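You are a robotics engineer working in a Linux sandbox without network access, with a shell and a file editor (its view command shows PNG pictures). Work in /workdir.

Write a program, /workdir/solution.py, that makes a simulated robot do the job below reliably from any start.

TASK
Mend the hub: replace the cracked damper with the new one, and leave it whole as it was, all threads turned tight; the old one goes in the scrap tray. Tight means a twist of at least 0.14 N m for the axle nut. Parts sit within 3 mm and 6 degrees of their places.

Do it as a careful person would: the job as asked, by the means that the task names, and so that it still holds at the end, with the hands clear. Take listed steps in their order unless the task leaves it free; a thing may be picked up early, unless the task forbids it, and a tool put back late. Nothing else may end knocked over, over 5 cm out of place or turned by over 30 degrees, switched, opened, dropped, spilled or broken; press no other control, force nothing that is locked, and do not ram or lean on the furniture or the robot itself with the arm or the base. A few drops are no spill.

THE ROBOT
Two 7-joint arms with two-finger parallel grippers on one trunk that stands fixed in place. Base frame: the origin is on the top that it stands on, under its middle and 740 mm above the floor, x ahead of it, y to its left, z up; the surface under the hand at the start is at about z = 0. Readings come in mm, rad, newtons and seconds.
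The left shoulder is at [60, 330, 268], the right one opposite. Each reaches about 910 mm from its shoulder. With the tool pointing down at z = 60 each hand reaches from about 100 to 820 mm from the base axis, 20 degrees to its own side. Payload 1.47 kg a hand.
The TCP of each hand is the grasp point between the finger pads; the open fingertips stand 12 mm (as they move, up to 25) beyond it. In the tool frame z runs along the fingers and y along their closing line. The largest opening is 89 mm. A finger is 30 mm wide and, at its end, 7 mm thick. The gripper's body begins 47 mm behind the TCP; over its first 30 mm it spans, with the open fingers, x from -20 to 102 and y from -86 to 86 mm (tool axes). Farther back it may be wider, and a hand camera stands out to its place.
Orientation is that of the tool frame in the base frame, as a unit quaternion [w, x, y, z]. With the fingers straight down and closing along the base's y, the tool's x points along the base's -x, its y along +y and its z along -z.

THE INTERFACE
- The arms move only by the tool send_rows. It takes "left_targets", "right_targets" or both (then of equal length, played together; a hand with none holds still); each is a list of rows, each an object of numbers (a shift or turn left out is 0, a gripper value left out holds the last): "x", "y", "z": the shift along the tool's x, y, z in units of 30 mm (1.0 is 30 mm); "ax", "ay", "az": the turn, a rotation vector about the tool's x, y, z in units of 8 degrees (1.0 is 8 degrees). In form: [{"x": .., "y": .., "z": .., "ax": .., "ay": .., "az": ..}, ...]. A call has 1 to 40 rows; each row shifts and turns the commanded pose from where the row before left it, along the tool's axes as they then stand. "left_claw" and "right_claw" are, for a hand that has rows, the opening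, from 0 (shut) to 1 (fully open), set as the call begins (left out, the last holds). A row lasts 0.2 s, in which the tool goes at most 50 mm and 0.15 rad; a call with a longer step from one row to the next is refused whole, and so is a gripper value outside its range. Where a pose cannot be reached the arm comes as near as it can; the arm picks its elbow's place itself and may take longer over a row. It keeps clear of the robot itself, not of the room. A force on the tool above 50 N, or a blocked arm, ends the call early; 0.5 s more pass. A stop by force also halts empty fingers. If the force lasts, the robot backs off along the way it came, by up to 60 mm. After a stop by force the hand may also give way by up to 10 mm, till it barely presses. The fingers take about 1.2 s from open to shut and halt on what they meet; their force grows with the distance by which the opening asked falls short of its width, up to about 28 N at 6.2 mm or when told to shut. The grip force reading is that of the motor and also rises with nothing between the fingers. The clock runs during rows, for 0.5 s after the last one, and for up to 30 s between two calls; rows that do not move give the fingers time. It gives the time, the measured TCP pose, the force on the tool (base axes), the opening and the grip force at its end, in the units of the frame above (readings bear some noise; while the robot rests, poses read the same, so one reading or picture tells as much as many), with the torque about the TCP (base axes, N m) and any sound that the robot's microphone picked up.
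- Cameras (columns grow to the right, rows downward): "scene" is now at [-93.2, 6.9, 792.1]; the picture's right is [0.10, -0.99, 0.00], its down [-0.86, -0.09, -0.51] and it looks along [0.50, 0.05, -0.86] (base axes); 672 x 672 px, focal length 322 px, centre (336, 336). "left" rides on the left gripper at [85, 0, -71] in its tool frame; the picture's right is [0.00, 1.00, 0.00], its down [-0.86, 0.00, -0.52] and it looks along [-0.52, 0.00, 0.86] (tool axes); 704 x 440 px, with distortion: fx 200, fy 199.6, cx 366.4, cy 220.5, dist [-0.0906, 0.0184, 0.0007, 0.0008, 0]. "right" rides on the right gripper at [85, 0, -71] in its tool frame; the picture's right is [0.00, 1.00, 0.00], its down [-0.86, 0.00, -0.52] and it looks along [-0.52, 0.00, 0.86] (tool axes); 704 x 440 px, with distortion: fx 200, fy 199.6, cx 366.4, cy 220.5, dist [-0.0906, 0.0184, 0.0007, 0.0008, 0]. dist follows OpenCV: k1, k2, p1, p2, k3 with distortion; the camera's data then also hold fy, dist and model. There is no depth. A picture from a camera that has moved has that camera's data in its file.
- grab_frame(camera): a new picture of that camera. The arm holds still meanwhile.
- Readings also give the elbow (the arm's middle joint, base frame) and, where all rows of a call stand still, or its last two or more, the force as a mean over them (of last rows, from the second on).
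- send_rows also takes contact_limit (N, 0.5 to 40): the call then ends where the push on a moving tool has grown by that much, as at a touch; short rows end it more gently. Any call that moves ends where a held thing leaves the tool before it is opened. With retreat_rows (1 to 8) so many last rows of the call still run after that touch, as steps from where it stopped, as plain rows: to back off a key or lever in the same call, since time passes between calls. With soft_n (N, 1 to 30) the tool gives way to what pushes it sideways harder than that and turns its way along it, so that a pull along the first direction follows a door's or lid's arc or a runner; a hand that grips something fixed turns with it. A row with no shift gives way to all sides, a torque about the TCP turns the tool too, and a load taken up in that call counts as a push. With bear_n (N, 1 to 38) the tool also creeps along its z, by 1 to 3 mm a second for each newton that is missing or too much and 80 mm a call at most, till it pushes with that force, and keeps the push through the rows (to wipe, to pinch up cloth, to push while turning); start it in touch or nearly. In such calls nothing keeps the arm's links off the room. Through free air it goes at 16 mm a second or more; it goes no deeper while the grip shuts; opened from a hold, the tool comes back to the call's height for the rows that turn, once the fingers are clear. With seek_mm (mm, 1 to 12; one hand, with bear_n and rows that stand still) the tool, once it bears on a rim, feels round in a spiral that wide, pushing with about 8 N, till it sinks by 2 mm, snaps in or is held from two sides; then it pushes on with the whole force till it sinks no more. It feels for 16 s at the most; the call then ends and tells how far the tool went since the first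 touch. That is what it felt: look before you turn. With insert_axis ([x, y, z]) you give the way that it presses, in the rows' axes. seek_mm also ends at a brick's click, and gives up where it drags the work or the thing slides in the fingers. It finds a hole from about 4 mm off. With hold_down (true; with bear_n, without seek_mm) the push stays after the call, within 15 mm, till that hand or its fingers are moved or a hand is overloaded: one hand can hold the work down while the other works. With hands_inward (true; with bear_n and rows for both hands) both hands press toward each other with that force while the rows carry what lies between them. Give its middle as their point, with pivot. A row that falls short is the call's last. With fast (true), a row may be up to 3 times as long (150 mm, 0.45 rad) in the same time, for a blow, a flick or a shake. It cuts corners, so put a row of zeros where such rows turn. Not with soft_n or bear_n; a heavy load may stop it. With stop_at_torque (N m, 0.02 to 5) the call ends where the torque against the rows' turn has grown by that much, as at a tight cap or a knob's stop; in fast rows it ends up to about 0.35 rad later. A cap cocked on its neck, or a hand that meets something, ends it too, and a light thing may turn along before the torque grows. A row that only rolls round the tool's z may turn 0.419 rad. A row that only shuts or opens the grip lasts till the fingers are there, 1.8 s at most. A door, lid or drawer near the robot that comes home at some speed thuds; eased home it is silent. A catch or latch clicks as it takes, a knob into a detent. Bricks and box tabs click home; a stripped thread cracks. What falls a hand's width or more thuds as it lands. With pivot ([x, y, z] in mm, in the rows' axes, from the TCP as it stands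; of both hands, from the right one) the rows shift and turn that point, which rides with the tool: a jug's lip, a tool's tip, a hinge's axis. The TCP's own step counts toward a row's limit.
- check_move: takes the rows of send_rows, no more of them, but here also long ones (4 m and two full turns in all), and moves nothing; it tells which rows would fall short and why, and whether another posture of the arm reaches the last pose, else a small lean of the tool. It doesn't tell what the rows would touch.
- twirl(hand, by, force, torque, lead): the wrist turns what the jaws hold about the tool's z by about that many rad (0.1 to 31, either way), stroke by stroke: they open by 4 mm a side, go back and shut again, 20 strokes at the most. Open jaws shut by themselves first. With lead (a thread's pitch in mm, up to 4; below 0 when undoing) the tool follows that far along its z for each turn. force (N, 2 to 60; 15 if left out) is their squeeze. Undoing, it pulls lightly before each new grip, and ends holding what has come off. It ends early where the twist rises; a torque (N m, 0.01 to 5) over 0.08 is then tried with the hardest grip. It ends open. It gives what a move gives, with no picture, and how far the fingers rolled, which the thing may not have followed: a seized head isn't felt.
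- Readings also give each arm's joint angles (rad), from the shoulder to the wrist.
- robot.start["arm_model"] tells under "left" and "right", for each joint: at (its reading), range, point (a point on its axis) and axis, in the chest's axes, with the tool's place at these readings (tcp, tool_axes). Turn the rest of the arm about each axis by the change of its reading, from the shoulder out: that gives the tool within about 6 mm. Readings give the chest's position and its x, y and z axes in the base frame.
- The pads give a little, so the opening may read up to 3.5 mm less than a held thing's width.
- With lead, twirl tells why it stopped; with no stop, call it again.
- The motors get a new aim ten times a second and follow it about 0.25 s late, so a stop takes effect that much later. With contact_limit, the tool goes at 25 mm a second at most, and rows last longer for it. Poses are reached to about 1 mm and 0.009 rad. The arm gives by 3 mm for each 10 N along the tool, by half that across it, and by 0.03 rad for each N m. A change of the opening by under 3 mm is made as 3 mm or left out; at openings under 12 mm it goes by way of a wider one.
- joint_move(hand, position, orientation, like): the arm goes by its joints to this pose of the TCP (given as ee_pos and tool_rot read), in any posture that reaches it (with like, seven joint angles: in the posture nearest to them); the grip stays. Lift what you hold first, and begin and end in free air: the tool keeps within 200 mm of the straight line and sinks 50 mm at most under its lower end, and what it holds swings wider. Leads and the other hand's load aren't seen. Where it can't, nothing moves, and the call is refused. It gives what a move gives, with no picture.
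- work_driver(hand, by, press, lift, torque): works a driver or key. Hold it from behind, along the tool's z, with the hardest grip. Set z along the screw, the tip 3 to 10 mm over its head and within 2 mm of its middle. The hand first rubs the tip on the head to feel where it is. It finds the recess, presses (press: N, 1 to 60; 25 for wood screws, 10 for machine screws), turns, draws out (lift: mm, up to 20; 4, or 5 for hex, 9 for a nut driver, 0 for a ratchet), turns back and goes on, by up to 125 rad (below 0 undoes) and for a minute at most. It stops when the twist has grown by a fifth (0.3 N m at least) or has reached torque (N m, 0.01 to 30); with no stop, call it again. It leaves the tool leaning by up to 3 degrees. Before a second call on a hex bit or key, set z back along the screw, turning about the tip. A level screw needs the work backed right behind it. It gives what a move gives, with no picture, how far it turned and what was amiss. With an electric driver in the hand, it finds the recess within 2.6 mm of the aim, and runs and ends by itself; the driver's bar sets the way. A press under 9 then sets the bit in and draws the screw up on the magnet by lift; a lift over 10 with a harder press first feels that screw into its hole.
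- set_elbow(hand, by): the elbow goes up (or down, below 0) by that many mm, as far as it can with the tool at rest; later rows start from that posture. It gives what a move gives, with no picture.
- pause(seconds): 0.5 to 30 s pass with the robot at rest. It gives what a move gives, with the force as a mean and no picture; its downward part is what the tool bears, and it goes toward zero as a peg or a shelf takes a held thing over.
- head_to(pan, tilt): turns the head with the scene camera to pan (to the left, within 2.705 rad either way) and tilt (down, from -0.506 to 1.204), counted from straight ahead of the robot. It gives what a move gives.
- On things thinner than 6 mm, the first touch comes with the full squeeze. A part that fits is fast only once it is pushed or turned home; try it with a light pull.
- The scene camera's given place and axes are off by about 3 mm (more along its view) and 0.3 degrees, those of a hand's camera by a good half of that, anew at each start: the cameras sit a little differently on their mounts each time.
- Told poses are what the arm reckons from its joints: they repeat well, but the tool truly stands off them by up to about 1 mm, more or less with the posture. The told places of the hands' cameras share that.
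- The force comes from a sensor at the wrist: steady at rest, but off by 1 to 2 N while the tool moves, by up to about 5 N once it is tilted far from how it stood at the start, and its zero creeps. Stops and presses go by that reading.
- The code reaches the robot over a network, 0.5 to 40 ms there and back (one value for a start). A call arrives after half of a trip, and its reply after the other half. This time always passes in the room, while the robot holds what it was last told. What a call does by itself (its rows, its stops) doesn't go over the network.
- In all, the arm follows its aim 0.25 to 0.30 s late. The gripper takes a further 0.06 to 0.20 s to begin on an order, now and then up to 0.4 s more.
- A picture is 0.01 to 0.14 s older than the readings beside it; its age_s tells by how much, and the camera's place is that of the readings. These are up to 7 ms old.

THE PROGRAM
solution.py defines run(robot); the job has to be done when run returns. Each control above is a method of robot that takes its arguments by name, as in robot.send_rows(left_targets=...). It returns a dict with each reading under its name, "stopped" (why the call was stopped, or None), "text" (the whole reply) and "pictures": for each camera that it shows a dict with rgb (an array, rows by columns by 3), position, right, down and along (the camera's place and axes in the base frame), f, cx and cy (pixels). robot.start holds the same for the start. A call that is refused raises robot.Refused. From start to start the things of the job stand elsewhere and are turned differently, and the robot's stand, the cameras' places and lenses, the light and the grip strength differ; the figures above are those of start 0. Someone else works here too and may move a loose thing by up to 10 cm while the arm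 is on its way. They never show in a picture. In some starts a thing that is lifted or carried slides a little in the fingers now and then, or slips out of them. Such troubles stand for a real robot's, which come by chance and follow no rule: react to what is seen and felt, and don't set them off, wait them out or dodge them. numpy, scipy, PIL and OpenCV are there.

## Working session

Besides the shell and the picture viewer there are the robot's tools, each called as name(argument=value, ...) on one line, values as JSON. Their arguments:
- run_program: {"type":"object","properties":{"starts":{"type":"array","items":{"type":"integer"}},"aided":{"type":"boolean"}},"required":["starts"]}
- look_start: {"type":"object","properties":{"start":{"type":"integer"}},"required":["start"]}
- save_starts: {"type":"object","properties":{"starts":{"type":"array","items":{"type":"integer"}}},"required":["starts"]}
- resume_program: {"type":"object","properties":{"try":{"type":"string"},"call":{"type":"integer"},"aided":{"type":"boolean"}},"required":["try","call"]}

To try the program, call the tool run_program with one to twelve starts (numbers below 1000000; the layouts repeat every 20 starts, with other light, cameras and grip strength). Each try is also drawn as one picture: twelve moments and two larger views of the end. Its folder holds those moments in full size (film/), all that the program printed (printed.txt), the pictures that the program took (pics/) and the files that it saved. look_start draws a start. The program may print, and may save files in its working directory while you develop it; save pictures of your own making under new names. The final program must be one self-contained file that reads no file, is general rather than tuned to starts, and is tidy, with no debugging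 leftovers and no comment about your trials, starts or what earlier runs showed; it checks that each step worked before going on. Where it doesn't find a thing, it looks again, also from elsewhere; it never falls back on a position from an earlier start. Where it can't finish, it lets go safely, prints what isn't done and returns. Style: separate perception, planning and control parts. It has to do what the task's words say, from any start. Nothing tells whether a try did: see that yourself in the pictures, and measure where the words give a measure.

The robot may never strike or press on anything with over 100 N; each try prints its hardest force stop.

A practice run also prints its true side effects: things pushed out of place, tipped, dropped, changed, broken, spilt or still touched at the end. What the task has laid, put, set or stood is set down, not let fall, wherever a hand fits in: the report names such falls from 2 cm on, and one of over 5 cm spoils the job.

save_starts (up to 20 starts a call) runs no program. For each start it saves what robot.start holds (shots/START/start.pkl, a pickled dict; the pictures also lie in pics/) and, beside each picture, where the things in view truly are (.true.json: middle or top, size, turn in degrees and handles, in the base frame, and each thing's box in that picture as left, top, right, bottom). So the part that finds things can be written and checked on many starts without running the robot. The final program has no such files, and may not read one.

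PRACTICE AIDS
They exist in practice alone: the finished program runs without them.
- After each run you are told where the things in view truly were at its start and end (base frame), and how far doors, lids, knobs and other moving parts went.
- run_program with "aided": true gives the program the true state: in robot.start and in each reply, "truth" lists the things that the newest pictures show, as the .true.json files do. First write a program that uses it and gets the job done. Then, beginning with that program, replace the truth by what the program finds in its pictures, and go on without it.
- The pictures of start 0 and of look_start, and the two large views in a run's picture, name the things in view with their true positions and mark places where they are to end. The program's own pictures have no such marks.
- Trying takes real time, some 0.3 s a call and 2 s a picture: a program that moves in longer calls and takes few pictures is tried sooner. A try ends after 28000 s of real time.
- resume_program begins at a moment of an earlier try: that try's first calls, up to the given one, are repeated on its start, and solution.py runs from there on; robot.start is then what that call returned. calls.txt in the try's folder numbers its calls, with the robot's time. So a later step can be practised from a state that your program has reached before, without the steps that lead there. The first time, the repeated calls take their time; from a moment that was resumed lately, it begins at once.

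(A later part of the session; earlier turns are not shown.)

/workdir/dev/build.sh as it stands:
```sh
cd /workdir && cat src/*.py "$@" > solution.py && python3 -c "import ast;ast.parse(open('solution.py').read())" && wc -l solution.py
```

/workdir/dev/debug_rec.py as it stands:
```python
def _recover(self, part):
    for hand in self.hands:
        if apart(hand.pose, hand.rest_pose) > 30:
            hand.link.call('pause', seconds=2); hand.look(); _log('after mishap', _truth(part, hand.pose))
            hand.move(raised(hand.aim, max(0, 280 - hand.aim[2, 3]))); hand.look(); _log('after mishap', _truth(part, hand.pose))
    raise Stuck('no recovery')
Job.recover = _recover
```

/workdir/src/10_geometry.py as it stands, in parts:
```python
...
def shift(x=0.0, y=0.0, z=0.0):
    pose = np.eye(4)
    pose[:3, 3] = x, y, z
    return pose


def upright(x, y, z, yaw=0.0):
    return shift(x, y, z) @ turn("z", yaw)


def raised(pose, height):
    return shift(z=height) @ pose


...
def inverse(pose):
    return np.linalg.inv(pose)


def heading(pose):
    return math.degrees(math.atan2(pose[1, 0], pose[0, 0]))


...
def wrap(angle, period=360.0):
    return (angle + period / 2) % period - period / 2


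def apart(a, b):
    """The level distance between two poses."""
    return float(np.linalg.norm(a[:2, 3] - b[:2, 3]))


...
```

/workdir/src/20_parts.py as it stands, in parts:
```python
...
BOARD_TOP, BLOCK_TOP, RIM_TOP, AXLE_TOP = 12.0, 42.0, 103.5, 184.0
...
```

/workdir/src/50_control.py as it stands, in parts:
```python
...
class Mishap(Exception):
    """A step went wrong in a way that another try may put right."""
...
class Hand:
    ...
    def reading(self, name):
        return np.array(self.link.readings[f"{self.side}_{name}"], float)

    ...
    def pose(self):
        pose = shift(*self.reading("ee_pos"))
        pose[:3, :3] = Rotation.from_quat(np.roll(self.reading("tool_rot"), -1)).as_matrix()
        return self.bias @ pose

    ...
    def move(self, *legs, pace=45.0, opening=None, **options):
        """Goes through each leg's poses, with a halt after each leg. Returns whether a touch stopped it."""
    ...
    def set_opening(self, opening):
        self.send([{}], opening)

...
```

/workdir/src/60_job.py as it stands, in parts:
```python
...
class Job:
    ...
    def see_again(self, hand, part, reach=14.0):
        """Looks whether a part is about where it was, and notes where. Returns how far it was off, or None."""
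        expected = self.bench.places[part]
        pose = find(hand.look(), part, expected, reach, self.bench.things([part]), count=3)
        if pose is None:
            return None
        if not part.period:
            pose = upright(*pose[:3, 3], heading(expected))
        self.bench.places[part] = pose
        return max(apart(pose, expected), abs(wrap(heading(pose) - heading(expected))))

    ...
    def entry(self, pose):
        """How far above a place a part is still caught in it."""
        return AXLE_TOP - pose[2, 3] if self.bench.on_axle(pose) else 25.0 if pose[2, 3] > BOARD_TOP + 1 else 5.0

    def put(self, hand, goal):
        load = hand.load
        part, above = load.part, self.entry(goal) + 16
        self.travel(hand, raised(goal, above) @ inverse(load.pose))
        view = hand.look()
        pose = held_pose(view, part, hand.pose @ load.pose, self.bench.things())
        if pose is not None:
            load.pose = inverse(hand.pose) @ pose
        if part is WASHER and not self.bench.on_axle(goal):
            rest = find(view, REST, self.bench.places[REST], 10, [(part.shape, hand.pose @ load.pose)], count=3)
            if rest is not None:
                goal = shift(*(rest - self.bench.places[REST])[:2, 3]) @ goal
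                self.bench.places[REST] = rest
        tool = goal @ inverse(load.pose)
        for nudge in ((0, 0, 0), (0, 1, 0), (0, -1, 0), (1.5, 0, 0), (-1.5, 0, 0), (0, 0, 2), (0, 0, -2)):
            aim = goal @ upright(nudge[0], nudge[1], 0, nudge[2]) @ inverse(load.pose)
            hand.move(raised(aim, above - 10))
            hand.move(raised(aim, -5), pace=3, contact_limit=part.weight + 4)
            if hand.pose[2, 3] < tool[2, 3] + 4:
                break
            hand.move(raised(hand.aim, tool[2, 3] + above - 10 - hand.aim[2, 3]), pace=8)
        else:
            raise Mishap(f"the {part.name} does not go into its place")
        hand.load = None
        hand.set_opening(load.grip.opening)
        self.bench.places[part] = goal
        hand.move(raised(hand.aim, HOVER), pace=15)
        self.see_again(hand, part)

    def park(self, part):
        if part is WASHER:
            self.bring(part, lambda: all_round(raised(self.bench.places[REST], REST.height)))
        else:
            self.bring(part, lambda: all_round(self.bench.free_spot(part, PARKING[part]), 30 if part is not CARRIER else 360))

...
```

```bash
cd /workdir && grep -v '   \. ' runs/011_start0/log.txt | cut -c1-190; tail -42 runs/011_start0/log.txt | cut -c1-230
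```

```text
[0] ===== find the hub
[0] look 1 right (358.7,-157.0,406.3 h180.0 t0.0)
[0] find sprocket carrier near (330.0,-78.5,92.0 h0.0 t0.0) 330 -> (284.0,-107.6,91.9 h0.0 t0.0) m 0.70 tint [0.11 0.06] TRUE 284,-105,92 h-90 t0
[9] look 2 left (283.5,-108.3,299.7 h-63.0 t0.1)
[12] look 3 left (283.7,-108.1,214.1 h47.1 t0.4)
[16] look 4 left (245.0,-32.2,214.8 h-62.9 t0.3)
[20] look 5 left (284.0,-107.7,214.7 h-173.1 t0.2)
[23] look 6 left (284.1,-107.6,214.4 h-62.7 t0.3)
[23] calib [ 1.94  0.04 -1.13] [ 0.   -0.05 -0.18] (284.3,-105.8,91.9 h-0.0 t0.0) [0.72, 0.66, 0.78, 0.68, 0.74] TRUE 284,-105,92 h-90 t0
[30] look 7 right (285.0,-106.0,301.2 h45.1 t0.1)
[34] look 8 right (284.8,-106.1,215.5 h154.6 t0.2)
[37] look 9 right (224.5,-166.2,214.8 h44.8 t0.3)
[41] look 10 right (284.3,-105.4,215.5 h-65.1 t0.2)
[44] look 11 right (284.2,-105.4,215.3 h45.1 t0.1)
[44] calib [1.04 0.14 0.42] [0.12 0.25 0.24] (283.7,-104.5,92.0 h0.0 t0.0) [0.66, 0.67, 0.69, 0.7, 0.66] TRUE 284,-105,92 h-90 t0
[44] ===== take off the nut
[44] plan (284.3,-105.8,167.5 h-0.0 t0.0) ('right', '(284.3,-105.8,195.1 h60.0 t0.0)', '(424.6,-208.6,39.6 h90.0 t0.0)', 0.92)
[46] look 12 right (284.0,-105.8,240.4 h59.8 t0.3)
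[46] find axle nut near (284.3,-105.8,167.5 h-0.0 t0.0) 14.0 -> (284.0,-106.6,167.5 h-29.0 t0.0) m 0.50 tint [0.32 0.73] TRUE 284,-105,167 h-90 t0
[46] plan (284.0,-106.6,167.5 h-29.0 t0.0) ('right', '(284.0,-106.6,195.1 h91.0 t0.0)', '(424.6,-208.6,39.6 h90.0 t0.0)', 0.94)
[48] look 13 right (284.1,-106.2,240.5 h91.3 t0.0)
[48] find axle nut near (284.0,-106.6,167.5 h-29.0 t0.0) 14.0 -> (284.3,-106.9,167.4 h-29.7 t0.0) m 0.48 tint [0.32 0.74] TRUE 284,-105,167 h-90 t0
[246] look 14 right (424.9,-209.2,60.0 h90.1 t0.2)
[246] held axle nut exp (424.9,-209.2,32.3 h-29.9 t0.2) -> (424.3,-211.5,32.0 h-29.9 t0.6) m 0.53 TRUE 424,-208,33 h-150 t0
[251] look 15 right (425.1,-205.6,84.7 h90.2 t0.7)
[251] find axle nut near (424.6,-208.6,12.0 h-30.0 t0.0) 14.0 -> (424.8,-207.3,12.0 h-30.1 t0.0) m 0.58 tint [0.3  0.71] TRUE 425,-205,12 h-150 t0
[251] ===== take off the washer
[251] plan (284.3,-105.8,165.0 h-0.0 t0.0) ('right', '(284.3,-105.8,185.8 h30.0 t0.0)', '(332.1,-437.9,39.8 h-0.0 t0.0)', 1.15)
[254] look 16 right (284.3,-106.5,230.3 h29.7 t0.3)
[254] find washer near (284.3,-105.8,165.0 h-0.0 t0.0) 14.0 -> (283.7,-106.4,165.0 h-0.2 t0.0) m 0.70 tint [0.26 0.64] TRUE 284,-105,165 h-90 t0
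[264] look 17 right (331.7,-438.2,81.2 h-0.1 t0.2)
[264] held washer exp (331.9,-438.2,59.6 h-30.1 t0.2) -> (330.8,-437.7,60.2 h-30.1 t0.5) m 0.74 TRUE 331,-437,60 h-120 t0
[264] find washer rest near (332.1,-437.9,12.0 h-0.0 t0.0) 10 -> (331.8,-435.7,12.0 h-0.4 t0.0) m 0.73 tint [0.31 0.29] 
[271] look 18 right (333.9,-435.8,85.7 h0.0 t0.8)
[271] find washer near (331.8,-435.7,19.0 h-30.0 t0.0) 14.0 -> (332.3,-435.6,19.0 h-30.1 t0.0) m 0.95 tint [0.2  0.61] TRUE 333,-435,19 h-120 t0
[271] ===== take off the collar
[271] plan (284.3,-105.8,147.0 h-0.0 t0.0) ('right', '(284.3,-105.8,176.1 h30.0 t0.0)', '(358.2,-254.9,41.1 h30.0 t0.0)', 0.61)
[275] look 19 right (283.3,-106.2,220.7 h30.0 t0.0)
[275] find collar near (284.3,-105.8,147.0 h-0.0 t0.0) 14.0 -> (284.3,-105.8,147.0 h0.3 t0.0) m 0.63 tint [0.15 0.14] TRUE 284,-105,147 h-90 t0
[285] look 20 right (358.6,-255.1,61.9 h30.0 t0.1)
[285] held collar exp (358.7,-255.1,32.8 h-0.0 t0.0) -> (357.1,-255.1,33.1 h-0.0 t0.3) m 0.62 TRUE 358,-253,33 h-89 t0
[290] look 21 right (359.9,-254.9,86.6 h30.0 t0.1)
[290] find collar near (358.2,-254.9,12.0 h-0.0 t0.0) 14.0 -> (359.3,-254.5,12.0 h-0.1 t0.0) m 0.54 tint [0.13 0.1 ] TRUE 360,-253,12 h-89 t0
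[290] ===== take off the sprocket carrier
[290] plan (284.3,-105.8,92.0 h-0.0 t0.0) ('right', '(284.3,-105.8,156.8 h90.0 t0.0)', '(416.6,-341.5,76.8 h90.0 t0.0)', 0.26)
[294] look 22 right (284.1,-106.3,202.2 h89.8 t0.2)
[294] find sprocket carrier near (284.3,-105.8,92.0 h-0.0 t0.0) 14.0 -> (284.3,-106.0,92.1 h0.0 t0.0) m 0.65 tint [0.14 0.1 ] TRUE 284,-105,92 h-90 t0
[307] look 23 right (416.9,-342.0,98.5 h90.0 t0.2)
[307] held sprocket carrier exp (416.7,-341.9,33.1 h-0.1 t0.0) -> (416.4,-341.0,33.8 h-0.1 t0.5) m 0.68 TRUE 416,-341,33 h-90 t0
[312] look 24 right (417.6,-341.3,122.6 h90.0 t0.5)
[312] find sprocket carrier near (416.6,-341.5,12.0 h-0.0 t0.0) 14.0 -> (417.3,-341.9,12.2 h-0.0 t0.0) m 0.68 tint [0.15 0.1 ] TRUE 417,-341,12 h-90 t0
[312] ===== put the cracked damper in the tray
[317] look 25 left (319.1,194.3,224.3 h-30.3 t0.1)
[317] find scrap tray near (354.5,174.1,12.0 h0.0 t0.0) 220 -> (374.4,225.4,11.8 h0.1 t0.0) m 0.78 tint [0.93 0.1 ] TRUE 372,225,12 h-90 t0
[319] look 26 left (284.2,98.9,224.5 h-60.1 t0.4)
[319] find new damper near (304.5,64.2,12.0 h0.0 t0.0) 220 -> (344.7,76.8,12.1 h-132.0 t0.0) m 0.76 tint [0.08 0.03] TRUE 343,78,12 h-132 t0
[322] look 27 left (244.9,-30.7,225.3 h-62.8 t0.1)
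[322] plan (256.0,-134.1,88.0 h-135.0 t0.0) ('left', '(246.1,-144.0,122.3 h-135.0 t0.0)', '(374.4,215.4,50.0 h-89.9 t0.0)', 2.17)
[325] look 28 left (245.9,-144.0,167.9 h-135.1 t0.3)
[325] find cracked damper near (256.0,-134.1,88.0 h-135.0 t0.0) 14.0 -> (255.5,-133.3,88.1 h-134.7 t0.0) m 0.56 tint [0.28 0.32] TRUE 256,-133,88 h-135 t0
[337] look 29 left (374.8,215.5,92.2 h-89.7 t0.2)
[337] held cracked damper exp (374.8,229.4,56.4 h-89.8 t0.2) -> (374.7,228.8,57.3 h-90.2 t1.7) m 0.75 TRUE 374,229,57 h-90 t0
[343] look 30 left (374.5,214.8,96.5 h-89.3 t1.5)
[343] find cracked damper near (374.4,229.4,15.8 h-89.9 t0.0) 14.0 -> (374.3,229.2,15.9 h-90.0 t0.0) m 0.68 tint [0.29 0.27] TRUE 374,229,16 h-90 t0
[343] ===== fit the new damper
[343] plan (344.7,76.8,12.1 h-132.0 t0.0) ('right', '(335.4,66.4,46.4 h48.0 t0.0)', '(246.1,-144.0,122.3 h45.0 t0.0)', 1.98)
[349] look 31 right (333.8,66.3,92.5 h48.3 t0.3)
[349] find new damper near (344.7,76.8,12.1 h-132.0 t0.0) 14.0 -> (343.5,76.2,12.4 h-132.0 t0.0) m 0.50 tint [0.11 0.08] TRUE 343,78,12 h-132 t0
[360] look 32 right (245.4,-145.1,164.7 h45.0 t0.2)
[360] held new damper exp (255.5,-134.9,128.5 h-134.9 t0.1) -> (255.1,-134.7,129.0 h-135.1 t2.9) m 0.56 TRUE 255,-133,128 h-135 t0
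[366] look 33 right (243.8,-145.6,169.7 h45.0 t3.2)
[366] find new damper near (256.0,-134.1,88.0 h-135.0 t0.0) 14.0 -> (255.0,-134.7,88.0 h-135.2 t0.0) m 0.55 tint [0.15 0.08] TRUE 255,-133,88 h-135 t0
[366] ===== refit the sprocket carrier
[366] plan (417.3,-341.9,12.2 h-0.0 t0.0) ('right', '(417.3,-341.9,77.0 h90.0 t0.0)', '(284.3,-105.8,156.8 h90.0 t0.0)', 0.26)
[370] look 34 right (416.7,-342.5,122.3 h90.1 t0.3)
[370] find sprocket carrier near (417.3,-341.9,12.2 h-0.0 t0.0) 14.0 -> (417.6,-341.9,12.1 h-0.1 t0.0) m 0.69 tint [0.15 0.09] TRUE 417,-341,12 h-90 t0
[381] look 35 right (284.5,-106.1,266.1 h90.1 t0.2)
[381] held sprocket carrier exp (284.5,-105.6,201.0 h-0.1 t0.0) -> (284.1,-105.4,201.5 h-0.0 t0.2) m 0.64 TRUE 284,-105,201 h-90 t0
[393] look 36 right (285.3,-106.5,202.5 h90.1 t0.2)
[393] find sprocket carrier near (284.3,-105.8,92.0 h-0.0 t0.0) 14.0 -> (284.7,-105.7,92.0 h-0.1 t0.0) m 0.64 tint [0.15 0.1 ] TRUE 285,-105,92 h-90 t0
[393] ===== refit the collar
[393] plan (359.3,-254.5,12.0 h-0.0 t0.0) ('right', '(359.3,-254.5,41.0 h30.0 t0.0)', '(284.3,-105.8,176.1 h30.0 t0.0)', 0.61)
[398] look 37 right (359.5,-254.7,86.6 h29.8 t0.3)
[398] find collar near (359.3,-254.5,12.0 h-0.0 t0.0) 14.0 -> (359.2,-254.4,12.0 h0.1 t0.0) m 0.45 tint [0.15 0.09] TRUE 360,-253,12 h-89 t0
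[407] look 38 right (284.0,-105.1,229.2 h29.9 t0.2)
[407] held collar exp (283.9,-105.0,199.8 h-0.0 t0.0) -> (283.1,-105.4,199.5 h-0.0 t0.3) m 0.61 TRUE 284,-103,200 h-89 t0
[430] PRINT Trying again: the collar does not go into its place.
[432] look 39 right (285.0,-105.7,219.6 h28.1 t0.3)
[432] after mishap TRUE 285,-104,190 h-84 t1
[433] look 40 right (284.9,-105.8,280.1 h28.1 t0.2)
[433] after mishap TRUE 285,-104,250 h-84 t1
[433] PRINT Stopped: no recovery. Not done: refit the collar; refit the washer; refit the nut; tighten the nut.
[437] real seconds 426
[398]    . send_ r 15 {'right_claw': 0.42696629213483145} (358.9,-253.3,86.6 h29.8 t0.3) F [0.3, -0.8, 0.6] Tz 0.02 w 38.0 j7 0.1 elb [54, -431, 548]  
[398] look 37 right (359.5,-254.7,86.6 h29.8 t0.3)
[398] find collar near (359.3,-254.5,12.0 h-0.0 t0.0) 14.0 -> (359.2,-254.4,12.0 h0.1 t0.0) m 0.45 tint [0.15 0.09] TRUE 360,-253,12 h-89 t0
[399]    . send_ r 1  (357.9,-253.3,78.3 h29.8 t0.2) F [0.5, -1.1, 0.3] Tz 0.01 w 38.0 j7 0.1 elb [59, -425, 550]  
[401]    . send_ r 8 {'contact_limit': 6} (359.0,-253.6,41.5 h29.9 t0.2) F [0.3, -1.0, 0.4] Tz 0.01 w 38.0 j7 0.0 elb [89, -381, 560]  
[402]    . send_ r 1 {'right_claw': 0.0} (359.0,-253.6,41.4 h29.9 t0.2) F [0.5, -0.9, 0.5] Tz 0.01 w 21.3 j7 0.0 elb [89, -381, 560]  
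[403]    . send_ r 3  (358.2,-253.0,58.6 h29.9 t0.2) F [0.3, -1.0, -0.1] Tz 0.01 w 21.3 j7 0.1 elb [74, -403, 556]  
[407]    . send_ r 13  (283.4,-103.7,229.2 h29.9 t0.2) F [0.3, -1.1, -0.2] Tz 0.01 w 21.3 j7 0.5 elb [38, -446, 541]  
[407] look 38 right (284.0,-105.1,229.2 h29.9 t0.2)
[407] held collar exp (283.9,-105.0,199.8 h-0.0 t0.0) -> (283.1,-105.4,199.5 h-0.0 t0.3) m 0.61 TRUE 284,-103,200 h-89 t0
[408]    . send_ r 1  (284.7,-104.3,219.6 h29.9 t0.2) F [0.0, -1.1, -0.1] Tz 0.01 w 21.3 j7 0.5 elb [39, -443, 543]  
[409]    . send_ r 16 {'contact_limit': 4.0} (284.7,-104.2,211.1 h29.9 t0.4) F [-0.3, -1.5, 0.6] Tz 0.01 w 20.3 j7 0.5 elb [40, -440, 544] STOP stopped in row 5 (right hand): the force on the tool changed by as much as was asked; 
[410]    . send_ r 2  (284.8,-103.9,220.3 h29.9 t0.3) F [0.2, -1.1, 0.0] Tz 0.01 w 20.3 j7 0.5 elb [39, -442, 543]  
[411]    . send_ r 1  (284.9,-102.7,220.1 h29.9 t0.4) F [0.2, -1.0, -0.2] Tz 0.0 w 20.3 j7 0.5 elb [39, -441, 544]  
[412]    . send_ r 17 {'contact_limit': 4.0} (284.7,-102.6,212.5 h29.9 t0.7) F [0.2, -1.5, 0.5] Tz 0.01 w 20.3 j7 0.5 elb [41, -438, 545] STOP stopped in row 5 (right hand): the force on the tool changed by as much as was asked; t
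[413]    . send_ r 1  (284.5,-102.6,220.1 h29.9 t0.7) F [0.5, -1.1, -0.1] Tz 0.01 w 20.3 j7 0.4 elb [39, -440, 544]  
[414]    . send_ r 1  (284.9,-105.0,219.9 h30.0 t0.2) F [0.6, -1.0, -0.2] Tz 0.0 w 20.3 j7 0.5 elb [37, -442, 543]  
[416]    . send_ r 17 {'contact_limit': 4.0} (284.6,-105.5,210.6 h29.9 t0.2) F [0.1, -1.0, -0.2] Tz 0.01 w 20.3 j7 0.5 elb [38, -440, 544] STOP stopped in row 6 (right hand): the force on the tool changed by as much as was asked; 
[416]    . send_ r 2  (284.7,-105.4,219.6 h29.9 t0.2) F [0.5, -0.9, -0.2] Tz 0.0 w 20.3 j7 0.4 elb [36, -442, 543]  
[417]    . send_ r 1  (286.8,-104.0,219.3 h30.0 t0.7) F [0.3, -1.0, 0.0] Tz 0.02 w 20.3 j7 0.4 elb [39, -438, 544]  
[419]    . send_ r 16 {'contact_limit': 4.0} (286.3,-104.0,212.8 h29.9 t0.8) F [-0.1, -1.4, 0.7] Tz 0.0 w 20.3 j7 0.4 elb [39, -436, 545] STOP stopped in row 4 (right hand): the force on the tool changed by as much as was asked; t
[419]    . send_ r 1  (286.5,-103.8,220.0 h29.9 t0.7) F [0.4, -1.0, 0.1] Tz 0.01 w 20.3 j7 0.4 elb [38, -438, 544]  
[420]    . send_ r 1  (283.5,-104.2,219.7 h29.9 t0.6) F [0.4, -1.2, -0.1] Tz 0.02 w 20.3 j7 0.4 elb [35, -443, 542]  
[422]    . send_ r 17 {'contact_limit': 4.0} (283.8,-104.7,210.3 h29.9 t0.5) F [0.4, -1.5, -0.2] Tz 0.01 w 20.3 j7 0.4 elb [36, -440, 544] STOP stopped in row 6 (right hand): the force on the tool changed by as much as was asked; 
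[423]    . send_ r 2  (283.5,-103.7,220.7 h30.0 t0.5) F [0.3, -0.9, -0.1] Tz 0.02 w 20.3 j7 0.4 elb [34, -442, 543]  
[424]    . send_ r 1  (284.7,-103.8,220.3 h31.7 t0.9) F [0.5, -1.1, -0.1] Tz 0.01 w 20.3 j7 0.4 elb [38, -438, 545]  
[425]    . send_ r 17 {'contact_limit': 4.0} (285.0,-103.7,211.1 h31.7 t0.9) F [0.2, -1.9, 0.5] Tz 0.01 w 20.3 j7 0.4 elb [38, -435, 546] STOP stopped in row 5 (right hand): the force on the tool changed by as much as was asked; t
[426]    . send_ r 2  (284.1,-104.1,220.2 h31.7 t0.9) F [0.4, -1.1, -0.2] Tz 0.01 w 20.3 j7 0.4 elb [37, -437, 545]  
[427]    . send_ r 1  (284.2,-104.0,220.0 h28.2 t0.3) F [0.4, -1.0, -0.5] Tz 0.0 w 20.3 j7 0.5 elb [33, -439, 544]  
[429]    . send_ r 17 {'contact_limit': 4.0} (284.5,-104.4,210.8 h28.1 t0.3) F [-0.3, -1.8, 0.7] Tz 0.01 w 20.3 j7 0.5 elb [34, -435, 545] STOP stopped in row 5 (right hand): the force on the tool changed by as much as was asked; 
[430]    . send_ r 2  (284.4,-104.3,219.8 h28.1 t0.3) F [0.4, -1.0, -0.3] Tz 0.01 w 20.3 j7 0.5 elb [32, -438, 544]  
[430] PRINT Trying again: the collar does not go into its place.
[432]    . pause r 0 {'seconds': 2} (284.4,-104.3,219.6 h28.1 t0.3) F [0.4, -1.0, -0.3] Tz 0.01 w 20.3 j7 0.5 elb [32, -438, 544]  
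[432] look 39 right (285.0,-105.7,219.6 h28.1 t0.3)
[432] after mishap TRUE 285,-104,190 h-84 t1
[433]    . send_ r 2  (284.3,-104.4,280.1 h28.1 t0.2) F [0.5, -1.0, -0.2] Tz 0.01 w 20.3 j7 0.5 elb [26, -444, 541]  
[433] look 40 right (284.9,-105.8,280.1 h28.1 t0.2)
[433] after mishap TRUE 285,-104,250 h-84 t1
[433] PRINT Stopped: no recovery. Not done: refit the collar; refit the washer; refit the nut; tighten the nut.
[436]    . send_ r 10  (318.9,-398.9,329.6 h45.0 t0.1) F [0.5, -1.0, -0.2] Tz 0.01 w 20.3 j7 -0.3 elb [-52, -546, 439]  
[437]    . send_ l 2  (320.4,398.9,330.9 h-45.2 t0.2) F [-0.4, -0.2, 0.1] Tz 0.02 w 80.4 j7 -0.7 elb [-98, 414, 506]  
[437] real seconds 426
```

```bash
cd /workdir && python3 - <<'E'
s=open('src/60_job.py').read()
a=s.index("        tool = goal @ inverse(load.pose)\n"); b=s.index("        hand.load = None\n        hand.set_opening(load.grip.opening)")
s=s[:a]+'''        if self.entry(goal) > 5 and goal[2, 3] > BLOCK_TOP:
            self.feel_in(hand, goal, above - 10)
        else:
            tool = goal @ inverse(load.pose)
            hand.move(raised(tool, above - 10))
            hand.move(raised(tool, -5), pace=3, contact_limit=part.weight + 4)
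'''+s[b:]
s=s.replace('''    def park(self, part):''','''    def feel_in(self, hand, goal, clear):
        """Lowers the held part into a close fit from clear above it, giving way to where the fit pushes it."""
        load = hand.load
        for x, y, angle in ((0, 0, 0), (0, 1, 0), (0, -1, 0), (1.5, 0, 0), (-1.5, 0, 0), (0, 0, 2), (0, 0, -2)):
            tool = goal @ upright(x, y, 0, angle) @ inverse(load.pose)
            hand.move(raised(tool, clear))
            free = hand.reading("contact_force")
            for _ in range(5):
                hand.move(raised(tool, -6), pace=3, contact_limit=load.part.weight + 9)
                left = hand.pose[2, 3] - tool[2, 3]
                if left < 4:
                    return
                hand.move(raised(tool, left - 2.5))
                push = (hand.reading("contact_force") - free)[:2]
                if np.linalg.norm(push) < 1.5:
                    break
                tool = shift(*(0.8 * push / np.linalg.norm(push))) @ tool
                hand.move(raised(tool, left + 2))
            hand.move(raised(tool, clear), pace=8)
        raise Mishap(f"the {load.part.name} does not go into its place")

    def park(self, part):''')
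s=s.replace('''        return max(apart(pose, expected), abs(wrap(heading(pose) - heading(expected))))''','''        return max(apart(pose, expected), abs(wrap(heading(pose) - heading(expected))) / 2)''')
open('src/60_job.py','w').write(s)
E
sh dev/build.sh dev/debug.py dev/debug_rec.py; grep -n "twirl" runs/011_start0/log.txt | cut -c1-260
```

```text
1120 solution.py
39:[104]    . twirl r 0 {'by': -12.0, 'force': 30, 'torque': 1.0, 'lead': -1.25} (284.2,-104.8,197.3 h-122.1 t0.6) F [0.5, -0.3, 0.0] Tz 0.01 w 29.3 j7 -2.9 elb [128, -499, 504]  ['fingers rolled: -12.008', 'strokes: 5']
42:[163]    . twirl r 0 {'by': -12.0, 'force': 30, 'torque': 1.0, 'lead': -1.25} (284.0,-105.2,199.0 h-154.0 t0.5) F [0.3, -0.8, 0.1] Tz 0.02 w 29.3 j7 -2.4 elb [99, -480, 522]  ['fingers rolled: -12.008', 'strokes: 5']
45:[221]    . twirl r 0 {'by': -12.0, 'force': 30, 'torque': 1.0, 'lead': -1.25} (283.9,-105.2,201.6 h-126.3 t0.7) F [0.2, -0.7, -0.1] Tz 0.02 w 29.3 j7 -2.8 elb [109, -490, 514]  ['fingers rolled: -12.008', 'strokes: 5']
48:[237]    . twirl r 0 {'by': -12.0, 'force': 30, 'torque': 1.0, 'lead': -1.25} (284.5,-105.9,207.4 h-96.3 t0.1) F [0.1, -0.9, -0.2] Tz 0.01 w 19.2 j7 -3.0 elb [236, -526, 408] STOP it has come off its thread and is still held ['fingers rolled: -3.665', 'stro
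```

run_program(starts=[1,3,5,10,12,14], aided=true)

```text
start 1: the program ran to its end; ended at 99 s after 51 calls; force stops 0; side effects: none; picture: runs/012_start1/film.png
truly, at the start (base frame, mm): damper middle [152.0, -55.0, 24.0], turned -8.0 degrees; sprocket carrier middle [234.0, -205.0, 119.0], turned -90.0 degrees; axle collar middle [234.0, -205.0, 156.0], turned -90.0 degrees; axle washer middle [234.0, -205.0, 166.0], turned -90.0 degrees; axle nut middle [234.0, -205.0, 174.0], turned -90.0 degrees; scrap tray top [322.0, 125.0, 16.0], turned -90.0 degrees; scrap tray middle [322.0, 125.0, 26.0], turned -90.0 degrees; hub leaflet middle [585.0, -516.0, 133.0], turned -89.0 degrees; wheel hub middle [234.0, -205.0, 98.0], turned -90.0 degrees; hub board middle [302.0, -205.0, 10.0], turned -90.0 degrees
truly, at the end (base frame, mm): damper middle [152.0, -55.0, 24.0], turned -8.0 degrees; sprocket carrier middle [234.0, -205.0, 119.0], turned -90.0 degrees; axle collar middle [234.0, -205.0, 156.0], turned -90.0 degrees; axle washer middle [234.0, -205.0, 166.0], turned -90.0 degrees; axle nut middle [234.0, -205.0, 174.0], turned -90.0 degrees; scrap tray top [322.0, 125.0, 16.0], turned -90.0 degrees; blue work t-shirt middle [268.0, 343.0, 43.0], its own corners (two of the hem, then the upper outer ends) [[385.0, 309.0, 2.0], [314.0, 451.0, 2.0], [264.0, 421.0, 9.0], [293.0, 301.0, 1.0]], the middle of its top edge [201.0, 447.0, 5.0], 12% lying open; wheel hub middle [234.0, -205.0, 98.0], turned -90.0 degrees; hub leaflet middle [585.0, -516.0, 133.0], turned -89.0 degrees; hub board middle [302.0, -205.0, 10.0], turned -90.0 degrees; yellow bullet plug middle [174.0, 566.0, 6.0], turned -180.0 degrees; scrap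 tray middle [322.0, 125.0, 26.0], turned -90.0 degrees; red bullet plug middle [102.0, 566.0, 6.0], turned -180.0 degrees
Stopped: there is no room to take the axle nut. Not done: take off the nut; take off the washer; take off the collar; take off the sprocket carrier; put the cracked damper in the tray; fit the new damper; refit the sprocket carrier; refit the collar; refit the washer; refit the nut; tighten the nut.

start 3: the program ran to its end; ended at 95 s after 49 calls; force stops 0; side effects: none; picture: runs/012_start3/film.png
truly, at the start (base frame, mm): damper middle [267.0, -70.0, 24.0], turned -116.0 degrees; damper middle [206.0, -177.0, 100.0], turned 135.0 degrees; sprocket carrier middle [234.0, -205.0, 119.0], turned -90.0 degrees; axle collar middle [234.0, -205.0, 156.0], turned -90.0 degrees; axle washer middle [234.0, -205.0, 166.0], turned -90.0 degrees; axle nut middle [234.0, -205.0, 174.0], turned -90.0 degrees; scrap tray top [322.0, 125.0, 16.0], turned -90.0 degrees; scrap tray middle [322.0, 125.0, 26.0], turned -90.0 degrees; wheel hub middle [234.0, -205.0, 98.0], turned -90.0 degrees; hub board middle [302.0, -205.0, 10.0], turned -90.0 degrees
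truly, at the end (base frame, mm): damper middle [267.0, -70.0, 24.0], turned -116.0 degrees; damper middle [206.0, -177.0, 100.0], turned 135.0 degrees; sprocket carrier middle [234.0, -205.0, 119.0], turned -90.0 degrees; axle collar middle [234.0, -205.0, 156.0], turned -90.0 degrees; axle washer middle [234.0, -205.0, 166.0], turned -90.0 degrees; axle nut middle [234.0, -205.0, 174.0], turned -90.0 degrees; scrap tray top [322.0, 125.0, 16.0], turned -90.0 degrees; blue work t-shirt middle [268.0, 343.0, 43.0], its own corners (two of the hem, then the upper outer ends) [[385.0, 309.0, 2.0], [314.0, 451.0, 2.0], [264.0, 421.0, 9.0], [293.0, 301.0, 1.0]], the middle of its top edge [201.0, 447.0, 5.0], 12% lying open; wheel hub middle [234.0, -205.0, 98.0], turned -90.0 degrees; hub leaflet middle [580.0, -457.0, 133.0], turned -88.0 degrees; hub board middle [302.0, -205.0, 10.0], turned -90.0 degrees; yellow bullet plug middle [174.0, 566.0, 6.0], turned -180.0 degrees; scrap tray middle [322.0, 125.0, 26.0], turned -90.0 degrees; red bullet plug middle [102.0, 566.0, 6.0], turned -180.0 degrees
Stopped: there is no room to take the axle nut. Not done: take off the nut; take off the washer; take off the collar; take off the sprocket carrier; put the cracked damper in the tray; fit the new damper; refit the sprocket carrier; refit the collar; refit the washer; refit the nut; tighten the nut.

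start 5: the program ran to its end; ended at 101 s after 54 calls; force stops 0; side effects: none; picture: runs/012_start5/film.png
truly, at the start (base frame, mm): damper middle [267.0, -24.0, 24.0], turned -61.0 degrees; damper middle [256.0, -127.0, 100.0], turned 135.0 degrees; sprocket carrier middle [284.0, -155.0, 119.0], turned -90.0 degrees; axle collar middle [284.0, -155.0, 156.0], turned -90.0 degrees; axle washer middle [284.0, -155.0, 166.0], turned -90.0 degrees; axle nut middle [284.0, -155.0, 174.0], turned -90.0 degrees; scrap tray top [372.0, 175.0, 16.0], turned -90.0 degrees; wheel hub middle [284.0, -155.0, 98.0], turned -90.0 degrees; scrap tray middle [372.0, 175.0, 26.0], turned -90.0 degrees; hub board middle [352.0, -155.0, 10.0], turned -90.0 degrees; hub leaflet middle [631.0, -504.0, 133.0], turned -90.0 degrees
truly, at the end (base frame, mm): damper middle [267.0, -24.0, 24.0], turned -61.0 degrees; damper middle [312.0, -183.0, 100.0], turned -45.0 degrees; damper middle [312.0, -127.0, 100.0], turned 45.0 degrees; damper middle [256.0, -127.0, 100.0], turned 135.0 degrees; sprocket carrier middle [284.0, -155.0, 119.0], turned -90.0 degrees; axle collar middle [284.0, -155.0, 156.0], turned -90.0 degrees; axle washer middle [284.0, -155.0, 166.0], turned -90.0 degrees; axle nut middle [284.0, -155.0, 174.0], turned -90.0 degrees; scrap tray top [372.0, 175.0, 16.0], turned -90.0 degrees; blue work t-shirt middle [318.0, 393.0, 43.0], its own corners (two of the hem, then the upper outer ends) [[434.0, 359.0, 2.0], [364.0, 501.0, 2.0], [314.0, 471.0, 9.0], [343.0, 351.0, 1.0]], the middle of its top edge [251.0, 497.0, 5.0], 12% lying open; wheel hub middle [284.0, -155.0, 98.0], turned -90.0 degrees; scrap tray middle [372.0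, 175.0, 26.0], turned -90.0 degrees; hub leaflet middle [631.0, -504.0, 133.0], turned -90.0 degrees; hub board middle [352.0, -155.0, 10.0], turned -90.0 degrees
Stopped: the axle nut is not to be seen. Not done: take off the nut; take off the washer; take off the collar; take off the sprocket carrier; put the cracked damper in the tray; fit the new damper; refit the sprocket carrier; refit the collar; refit the washer; refit the nut; tighten the nut.

start 10: the program ran to its end; ended at 388 s after 123 calls; force stops 0; side effects: none; picture: runs/012_start10/film.png
truly, at the start (base frame, mm): damper middle [275.0, 111.0, 24.0], turned -131.0 degrees; damper middle [262.0, -27.0, 100.0], turned 45.0 degrees; damper middle [206.0, -27.0, 100.0], turned 135.0 degrees; sprocket carrier middle [234.0, -55.0, 119.0], turned -90.0 degrees; axle collar middle [234.0, -55.0, 156.0], turned -90.0 degrees; axle washer middle [234.0, -55.0, 166.0], turned -90.0 degrees; axle nut middle [234.0, -55.0, 174.0], turned -90.0 degrees; cracked damper middle [206.0, -83.0, 100.0], turned -135.0 degrees; scrap tray top [322.0, 275.0, 16.0], turned -90.0 degrees; wheel hub middle [234.0, -55.0, 98.0], turned -90.0 degrees; hub board middle [302.0, -55.0, 10.0], turned -90.0 degrees; scrap tray middle [322.0, 275.0, 26.0], turned -90.0 degrees; hub leaflet middle [591.0, -361.0, 133.0], turned -90.0 degrees
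truly, at the end (base frame, mm): damper middle [275.0, 111.0, 24.0], turned -131.0 degrees; damper middle [262.0, -83.0, 100.0], turned -45.0 degrees; damper middle [262.0, -27.0, 100.0], turned 45.0 degrees; damper middle [206.0, -27.0, 100.0], turned 135.0 degrees; sprocket carrier middle [366.0, -292.0, 40.0], turned -90.0 degrees; axle collar middle [309.0, -203.0, 21.0], turned -98.0 degrees; axle washer middle [286.0, -386.0, 20.0], turned -120.0 degrees; axle nut middle [375.0, -157.0, 19.0], turned 151.0 degrees; cracked damper middle [206.0, -83.0, 100.0], turned -135.0 degrees; scrap tray top [322.0, 275.0, 16.0], turned -90.0 degrees; blue work t-shirt middle [268.0, 493.0, 43.0], its own corners (two of the hem, then the upper outer ends) [[385.0, 459.0, 2.0], [315.0, 600.0, 2.0], [264.0, 571.0, 9.0], [293.0, 451.0, 1.0]], the middle of its top edge [201.0, 597.0, 5.0], 12% lying open; scrap tray middle [322.0, 275.0, 26.0], turned -90.0 degrees; hub leaflet middle [591.0, -361.0, 133.0], turned -90.0 degrees
Stopped: the cracked damper is not to be seen. Not done: put the cracked damper in the tray; fit the new damper; refit the sprocket carrier; refit the collar; refit the washer; refit the nut; tighten the nut.

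start 12: the program ran to its end; ended at 336 s after 107 calls; force stops 0; side effects: hub cracked was dropped, not set down; picture: runs/012_start12/film.png
truly, at the start (base frame, mm): damper middle [323.0, 34.0, 24.0], turned 98.0 degrees; sprocket carrier middle [234.0, -105.0, 119.0], turned -90.0 degrees; axle collar middle [234.0, -105.0, 156.0], turned -90.0 degrees; axle washer middle [234.0, -105.0, 166.0], turned -90.0 degrees; axle nut middle [234.0, -105.0, 174.0], turned -90.0 degrees; scrap tray top [250.0, 138.0, 16.0], turned 91.0 degrees; wheel hub middle [234.0, -105.0, 98.0], turned -90.0 degrees; hub board middle [302.0, -105.0, 10.0], turned -90.0 degrees; hub leaflet middle [583.0, -436.0, 133.0], turned -88.0 degrees; scrap tray middle [250.0, 138.0, 26.0], turned 91.0 degrees
truly, at the end (base frame, mm): damper middle [323.0, 34.0, 24.0], turned 98.0 degrees; damper middle [263.0, -134.0, 100.0], turned -45.0 degrees; damper middle [262.0, -77.0, 100.0], turned 45.0 degrees; damper middle [206.0, -77.0, 100.0], turned 135.0 degrees; sprocket carrier middle [366.0, -340.0, 40.0], turned -90.0 degrees; axle collar middle [309.0, -254.0, 21.0], turned -83.0 degrees; axle washer middle [283.0, -434.0, 20.0], turned -120.0 degrees; axle nut middle [375.0, -207.0, 19.0], turned 150.0 degrees; cracked damper middle [225.0, -147.0, 119.0], turned -26.0 degrees; scrap tray top [250.0, 138.0, 16.0], turned 91.0 degrees; blue work t-shirt middle [268.0, 443.0, 43.0], its own corners (two of the hem, then the upper outer ends) [[384.0, 409.0, 2.0], [314.0, 551.0, 2.0], [264.0, 521.0, 9.0], [293.0, 401.0, 1.0]], the middle of its top edge [201.0, 547.0, 5.0], 12% lying open; hub leaflet middle [583.0, -436.0, 133.0], turned -88.0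 degrees; scrap tray middle [250.0, 138.0, 26.0], turned 91.0 degrees; wheel hub middle [234.0, -105.0, 98.0], turned -90.0 degrees; hub board middle [302.0, -105.0, 10.0], turned -90.0 degrees
Trying again: the cracked damper slipped out of the fingers.
Stopped: no recovery. Not done: put the cracked damper in the tray; fit the new damper; refit the sprocket carrier; refit the collar; refit the washer; refit the nut; tighten the nut.

start 14: the program ran to its end; ended at 392 s after 123 calls; force stops 0; side effects: none; picture: runs/012_start14/film.png
truly, at the start (base frame, mm): damper middle [366.0, 28.0, 24.0], turned -7.0 degrees; sprocket carrier middle [284.0, -155.0, 119.0], turned -90.0 degrees; axle collar middle [284.0, -155.0, 156.0], turned -90.0 degrees; axle washer middle [284.0, -155.0, 166.0], turned -90.0 degrees; axle nut middle [284.0, -155.0, 174.0], turned -90.0 degrees; scrap tray top [372.0, 175.0, 16.0], turned -90.0 degrees; scrap tray middle [372.0, 175.0, 26.0], turned -90.0 degrees; wheel hub middle [284.0, -155.0, 98.0], turned -90.0 degrees; hub board middle [352.0, -155.0, 10.0], turned -90.0 degrees; blue work t-shirt middle [318.0, 393.0, 43.0], its own corners (two of the hem, then the upper outer ends) [[434.0, 359.0, 2.0], [364.0, 501.0, 2.0], [314.0, 471.0, 9.0], [343.0, 351.0, 1.0]], the middle of its top edge [251.0, 497.0, 5.0], 12% lying open
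truly, at the end (base frame, mm): damper middle [366.0, 28.0, 24.0], turned -7.0 degrees; damper middle [312.0, -183.0, 100.0], turned -45.0 degrees; damper middle [313.0, -127.0, 100.0], turned 45.0 degrees; damper middle [256.0, -127.0, 100.0], turned 135.0 degrees; sprocket carrier middle [416.0, -392.0, 40.0], turned -90.0 degrees; axle collar middle [359.0, -304.0, 21.0], turned -82.0 degrees; axle washer middle [332.0, -484.0, 20.0], turned -120.0 degrees; axle nut middle [424.0, -256.0, 19.0], turned -150.0 degrees; cracked damper middle [256.0, -183.0, 100.0], turned -135.0 degrees; scrap tray top [372.0, 175.0, 16.0], turned -90.0 degrees; blue work t-shirt middle [318.0, 393.0, 43.0], its own corners (two of the hem, then the upper outer ends) [[434.0, 359.0, 2.0], [364.0, 501.0, 2.0], [314.0, 471.0, 9.0], [343.0, 351.0, 1.0]], the middle of its top edge [251.0, 497.0, 5.0], 12% lying open; wheel hub middle [284.0, -155.0, 98.0], turned -90.0 degrees; scrap tray middle [372.0, 175.0, 26.0], turned -90.0 degrees; yellow bullet plug middle [224.0, 616.0, 6.0], turned -180.0 degrees; hub board middle [352.0, -155.0, 10.0], turned -90.0 degrees; hub leaflet middle [643.0, -476.0, 133.0], turned -90.0 degrees
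Stopped: the cracked damper is not to be seen. Not done: put the cracked damper in the tray; fit the new damper; refit the sprocket carrier; refit the collar; refit the washer; refit the nut; tighten the nut.
```

```bash
cd /workdir; for r in $(ls -d runs/* | tail -6); do echo $r; grep -h "PRINT\|real sec\|calib\|Error" $r/log.txt | cut -c1-200; done
```

```text
runs/012_start1
[25] calib [ 0.54 -2.   -1.04] [ 0.04 -0.24  0.06] (234.5,-204.2,92.0 h0.2 t0.0) [0.7, 0.57, 0.72, 0.63, 0.69] TRUE 234,-205,92 h-90 t0
[45] calib [-1.75  0.07 -2.91] [-0.16 -0.17 -0.03] (233.9,-204.8,91.9 h0.0 t0.0) [0.65, 0.69, 0.76, 0.73, 0.69] TRUE 234,-205,92 h-90 t0
[94] PRINT Stopped: there is no room to take the axle nut. Not done: take off the nut; take off the washer; take off the collar; take off the sprocket carrier; put the cracked damper in the tray; fit 
[99] real seconds 82
runs/012_start10
[23] calib [-0.93  1.62 -0.21] [-0.12 -0.06 -0.01] (234.2,-55.3,92.0 h-0.2 t0.0) [0.71, 0.64, 0.72, 0.64, 0.71] TRUE 234,-55,92 h-90 t0
[43] calib [0.92 0.75 1.06] [-0.1   0.09 -0.21] (233.8,-54.8,92.0 h-0.1 t0.0) [0.65, 0.7, 0.75, 0.73, 0.71] TRUE 234,-55,92 h-90 t0
[383] PRINT Stopped: the cracked damper is not to be seen. Not done: put the cracked damper in the tray; fit the new damper; refit the sprocket carrier; refit the collar; refit the washer; refit the n
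[388] real seconds 515
runs/012_start12
[22] calib [0.73 0.3  3.5 ] [-0.15 -0.15 -0.04] (233.8,-105.7,91.8 h-0.0 t0.0) [0.7, 0.61, 0.72, 0.66, 0.72] TRUE 234,-105,92 h-90 t0
[42] calib [-0.26  0.84 -4.3 ] [-0.24  0.25 -0.01] (233.3,-104.8,91.9 h0.2 t0.0) [0.66, 0.68, 0.75, 0.74, 0.7] TRUE 234,-105,92 h-90 t0
[329] PRINT Trying again: the cracked damper slipped out of the fingers.
[333] PRINT Stopped: no recovery. Not done: put the cracked damper in the tray; fit the new damper; refit the sprocket carrier; refit the collar; refit the washer; refit the nut; tighten the nut.
[336] real seconds 462
runs/012_start14
[22] calib [ 0.35 -2.    1.26] [-0.23  0.01  0.25] (283.5,-155.6,91.8 h-0.2 t0.0) [0.69, 0.62, 0.73, 0.65, 0.7] TRUE 284,-155,92 h-90 t0
[43] calib [-0.67 -0.54 -3.02] [ 0.19 -0.06  0.01] (284.5,-154.0,92.0 h-0.0 t0.0) [0.72, 0.69, 0.74, 0.72, 0.72] TRUE 284,-155,92 h-90 t0
[387] PRINT Stopped: the cracked damper is not to be seen. Not done: put the cracked damper in the tray; fit the new damper; refit the sprocket carrier; refit the collar; refit the washer; refit the n
[392] real seconds 515
runs/012_start3
[25] calib [ 1.53 -0.55 -2.57] [-0.08 -0.04 -0.16] (233.5,-204.4,92.1 h0.1 t0.0) [0.72, 0.61, 0.79, 0.69, 0.68] TRUE 234,-205,92 h-90 t0
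[45] calib [-0.86 -0.36  3.89] [-0.07 -0.01  0.02] (235.0,-205.3,92.1 h0.0 t0.0) [0.63, 0.7, 0.74, 0.73, 0.68] TRUE 234,-205,92 h-90 t0
[91] PRINT Stopped: there is no room to take the axle nut. Not done: take off the nut; take off the washer; take off the collar; take off the sprocket carrier; put the cracked damper in the tray; fit 
[95] real seconds 91
runs/012_start5
[23] calib [-0.23 -0.06  0.58] [-0.22  0.13 -0.16] (283.8,-155.1,91.7 h0.1 t0.0) [0.68, 0.6, 0.7, 0.64, 0.67] TRUE 284,-155,92 h-90 t0
[43] calib [ 1.75 -1.24 -2.52] [-0.1  -0.09  0.12] (284.4,-155.3,92.0 h-0.1 t0.0) [0.67, 0.67, 0.74, 0.7, 0.69] TRUE 284,-155,92 h-90 t0
[98] PRINT Stopped: the axle nut is not to be seen. Not done: take off the nut; take off the washer; take off the collar; take off the sprocket carrier; put the cracked damper in the tray; fit the new
[102] real seconds 95
```

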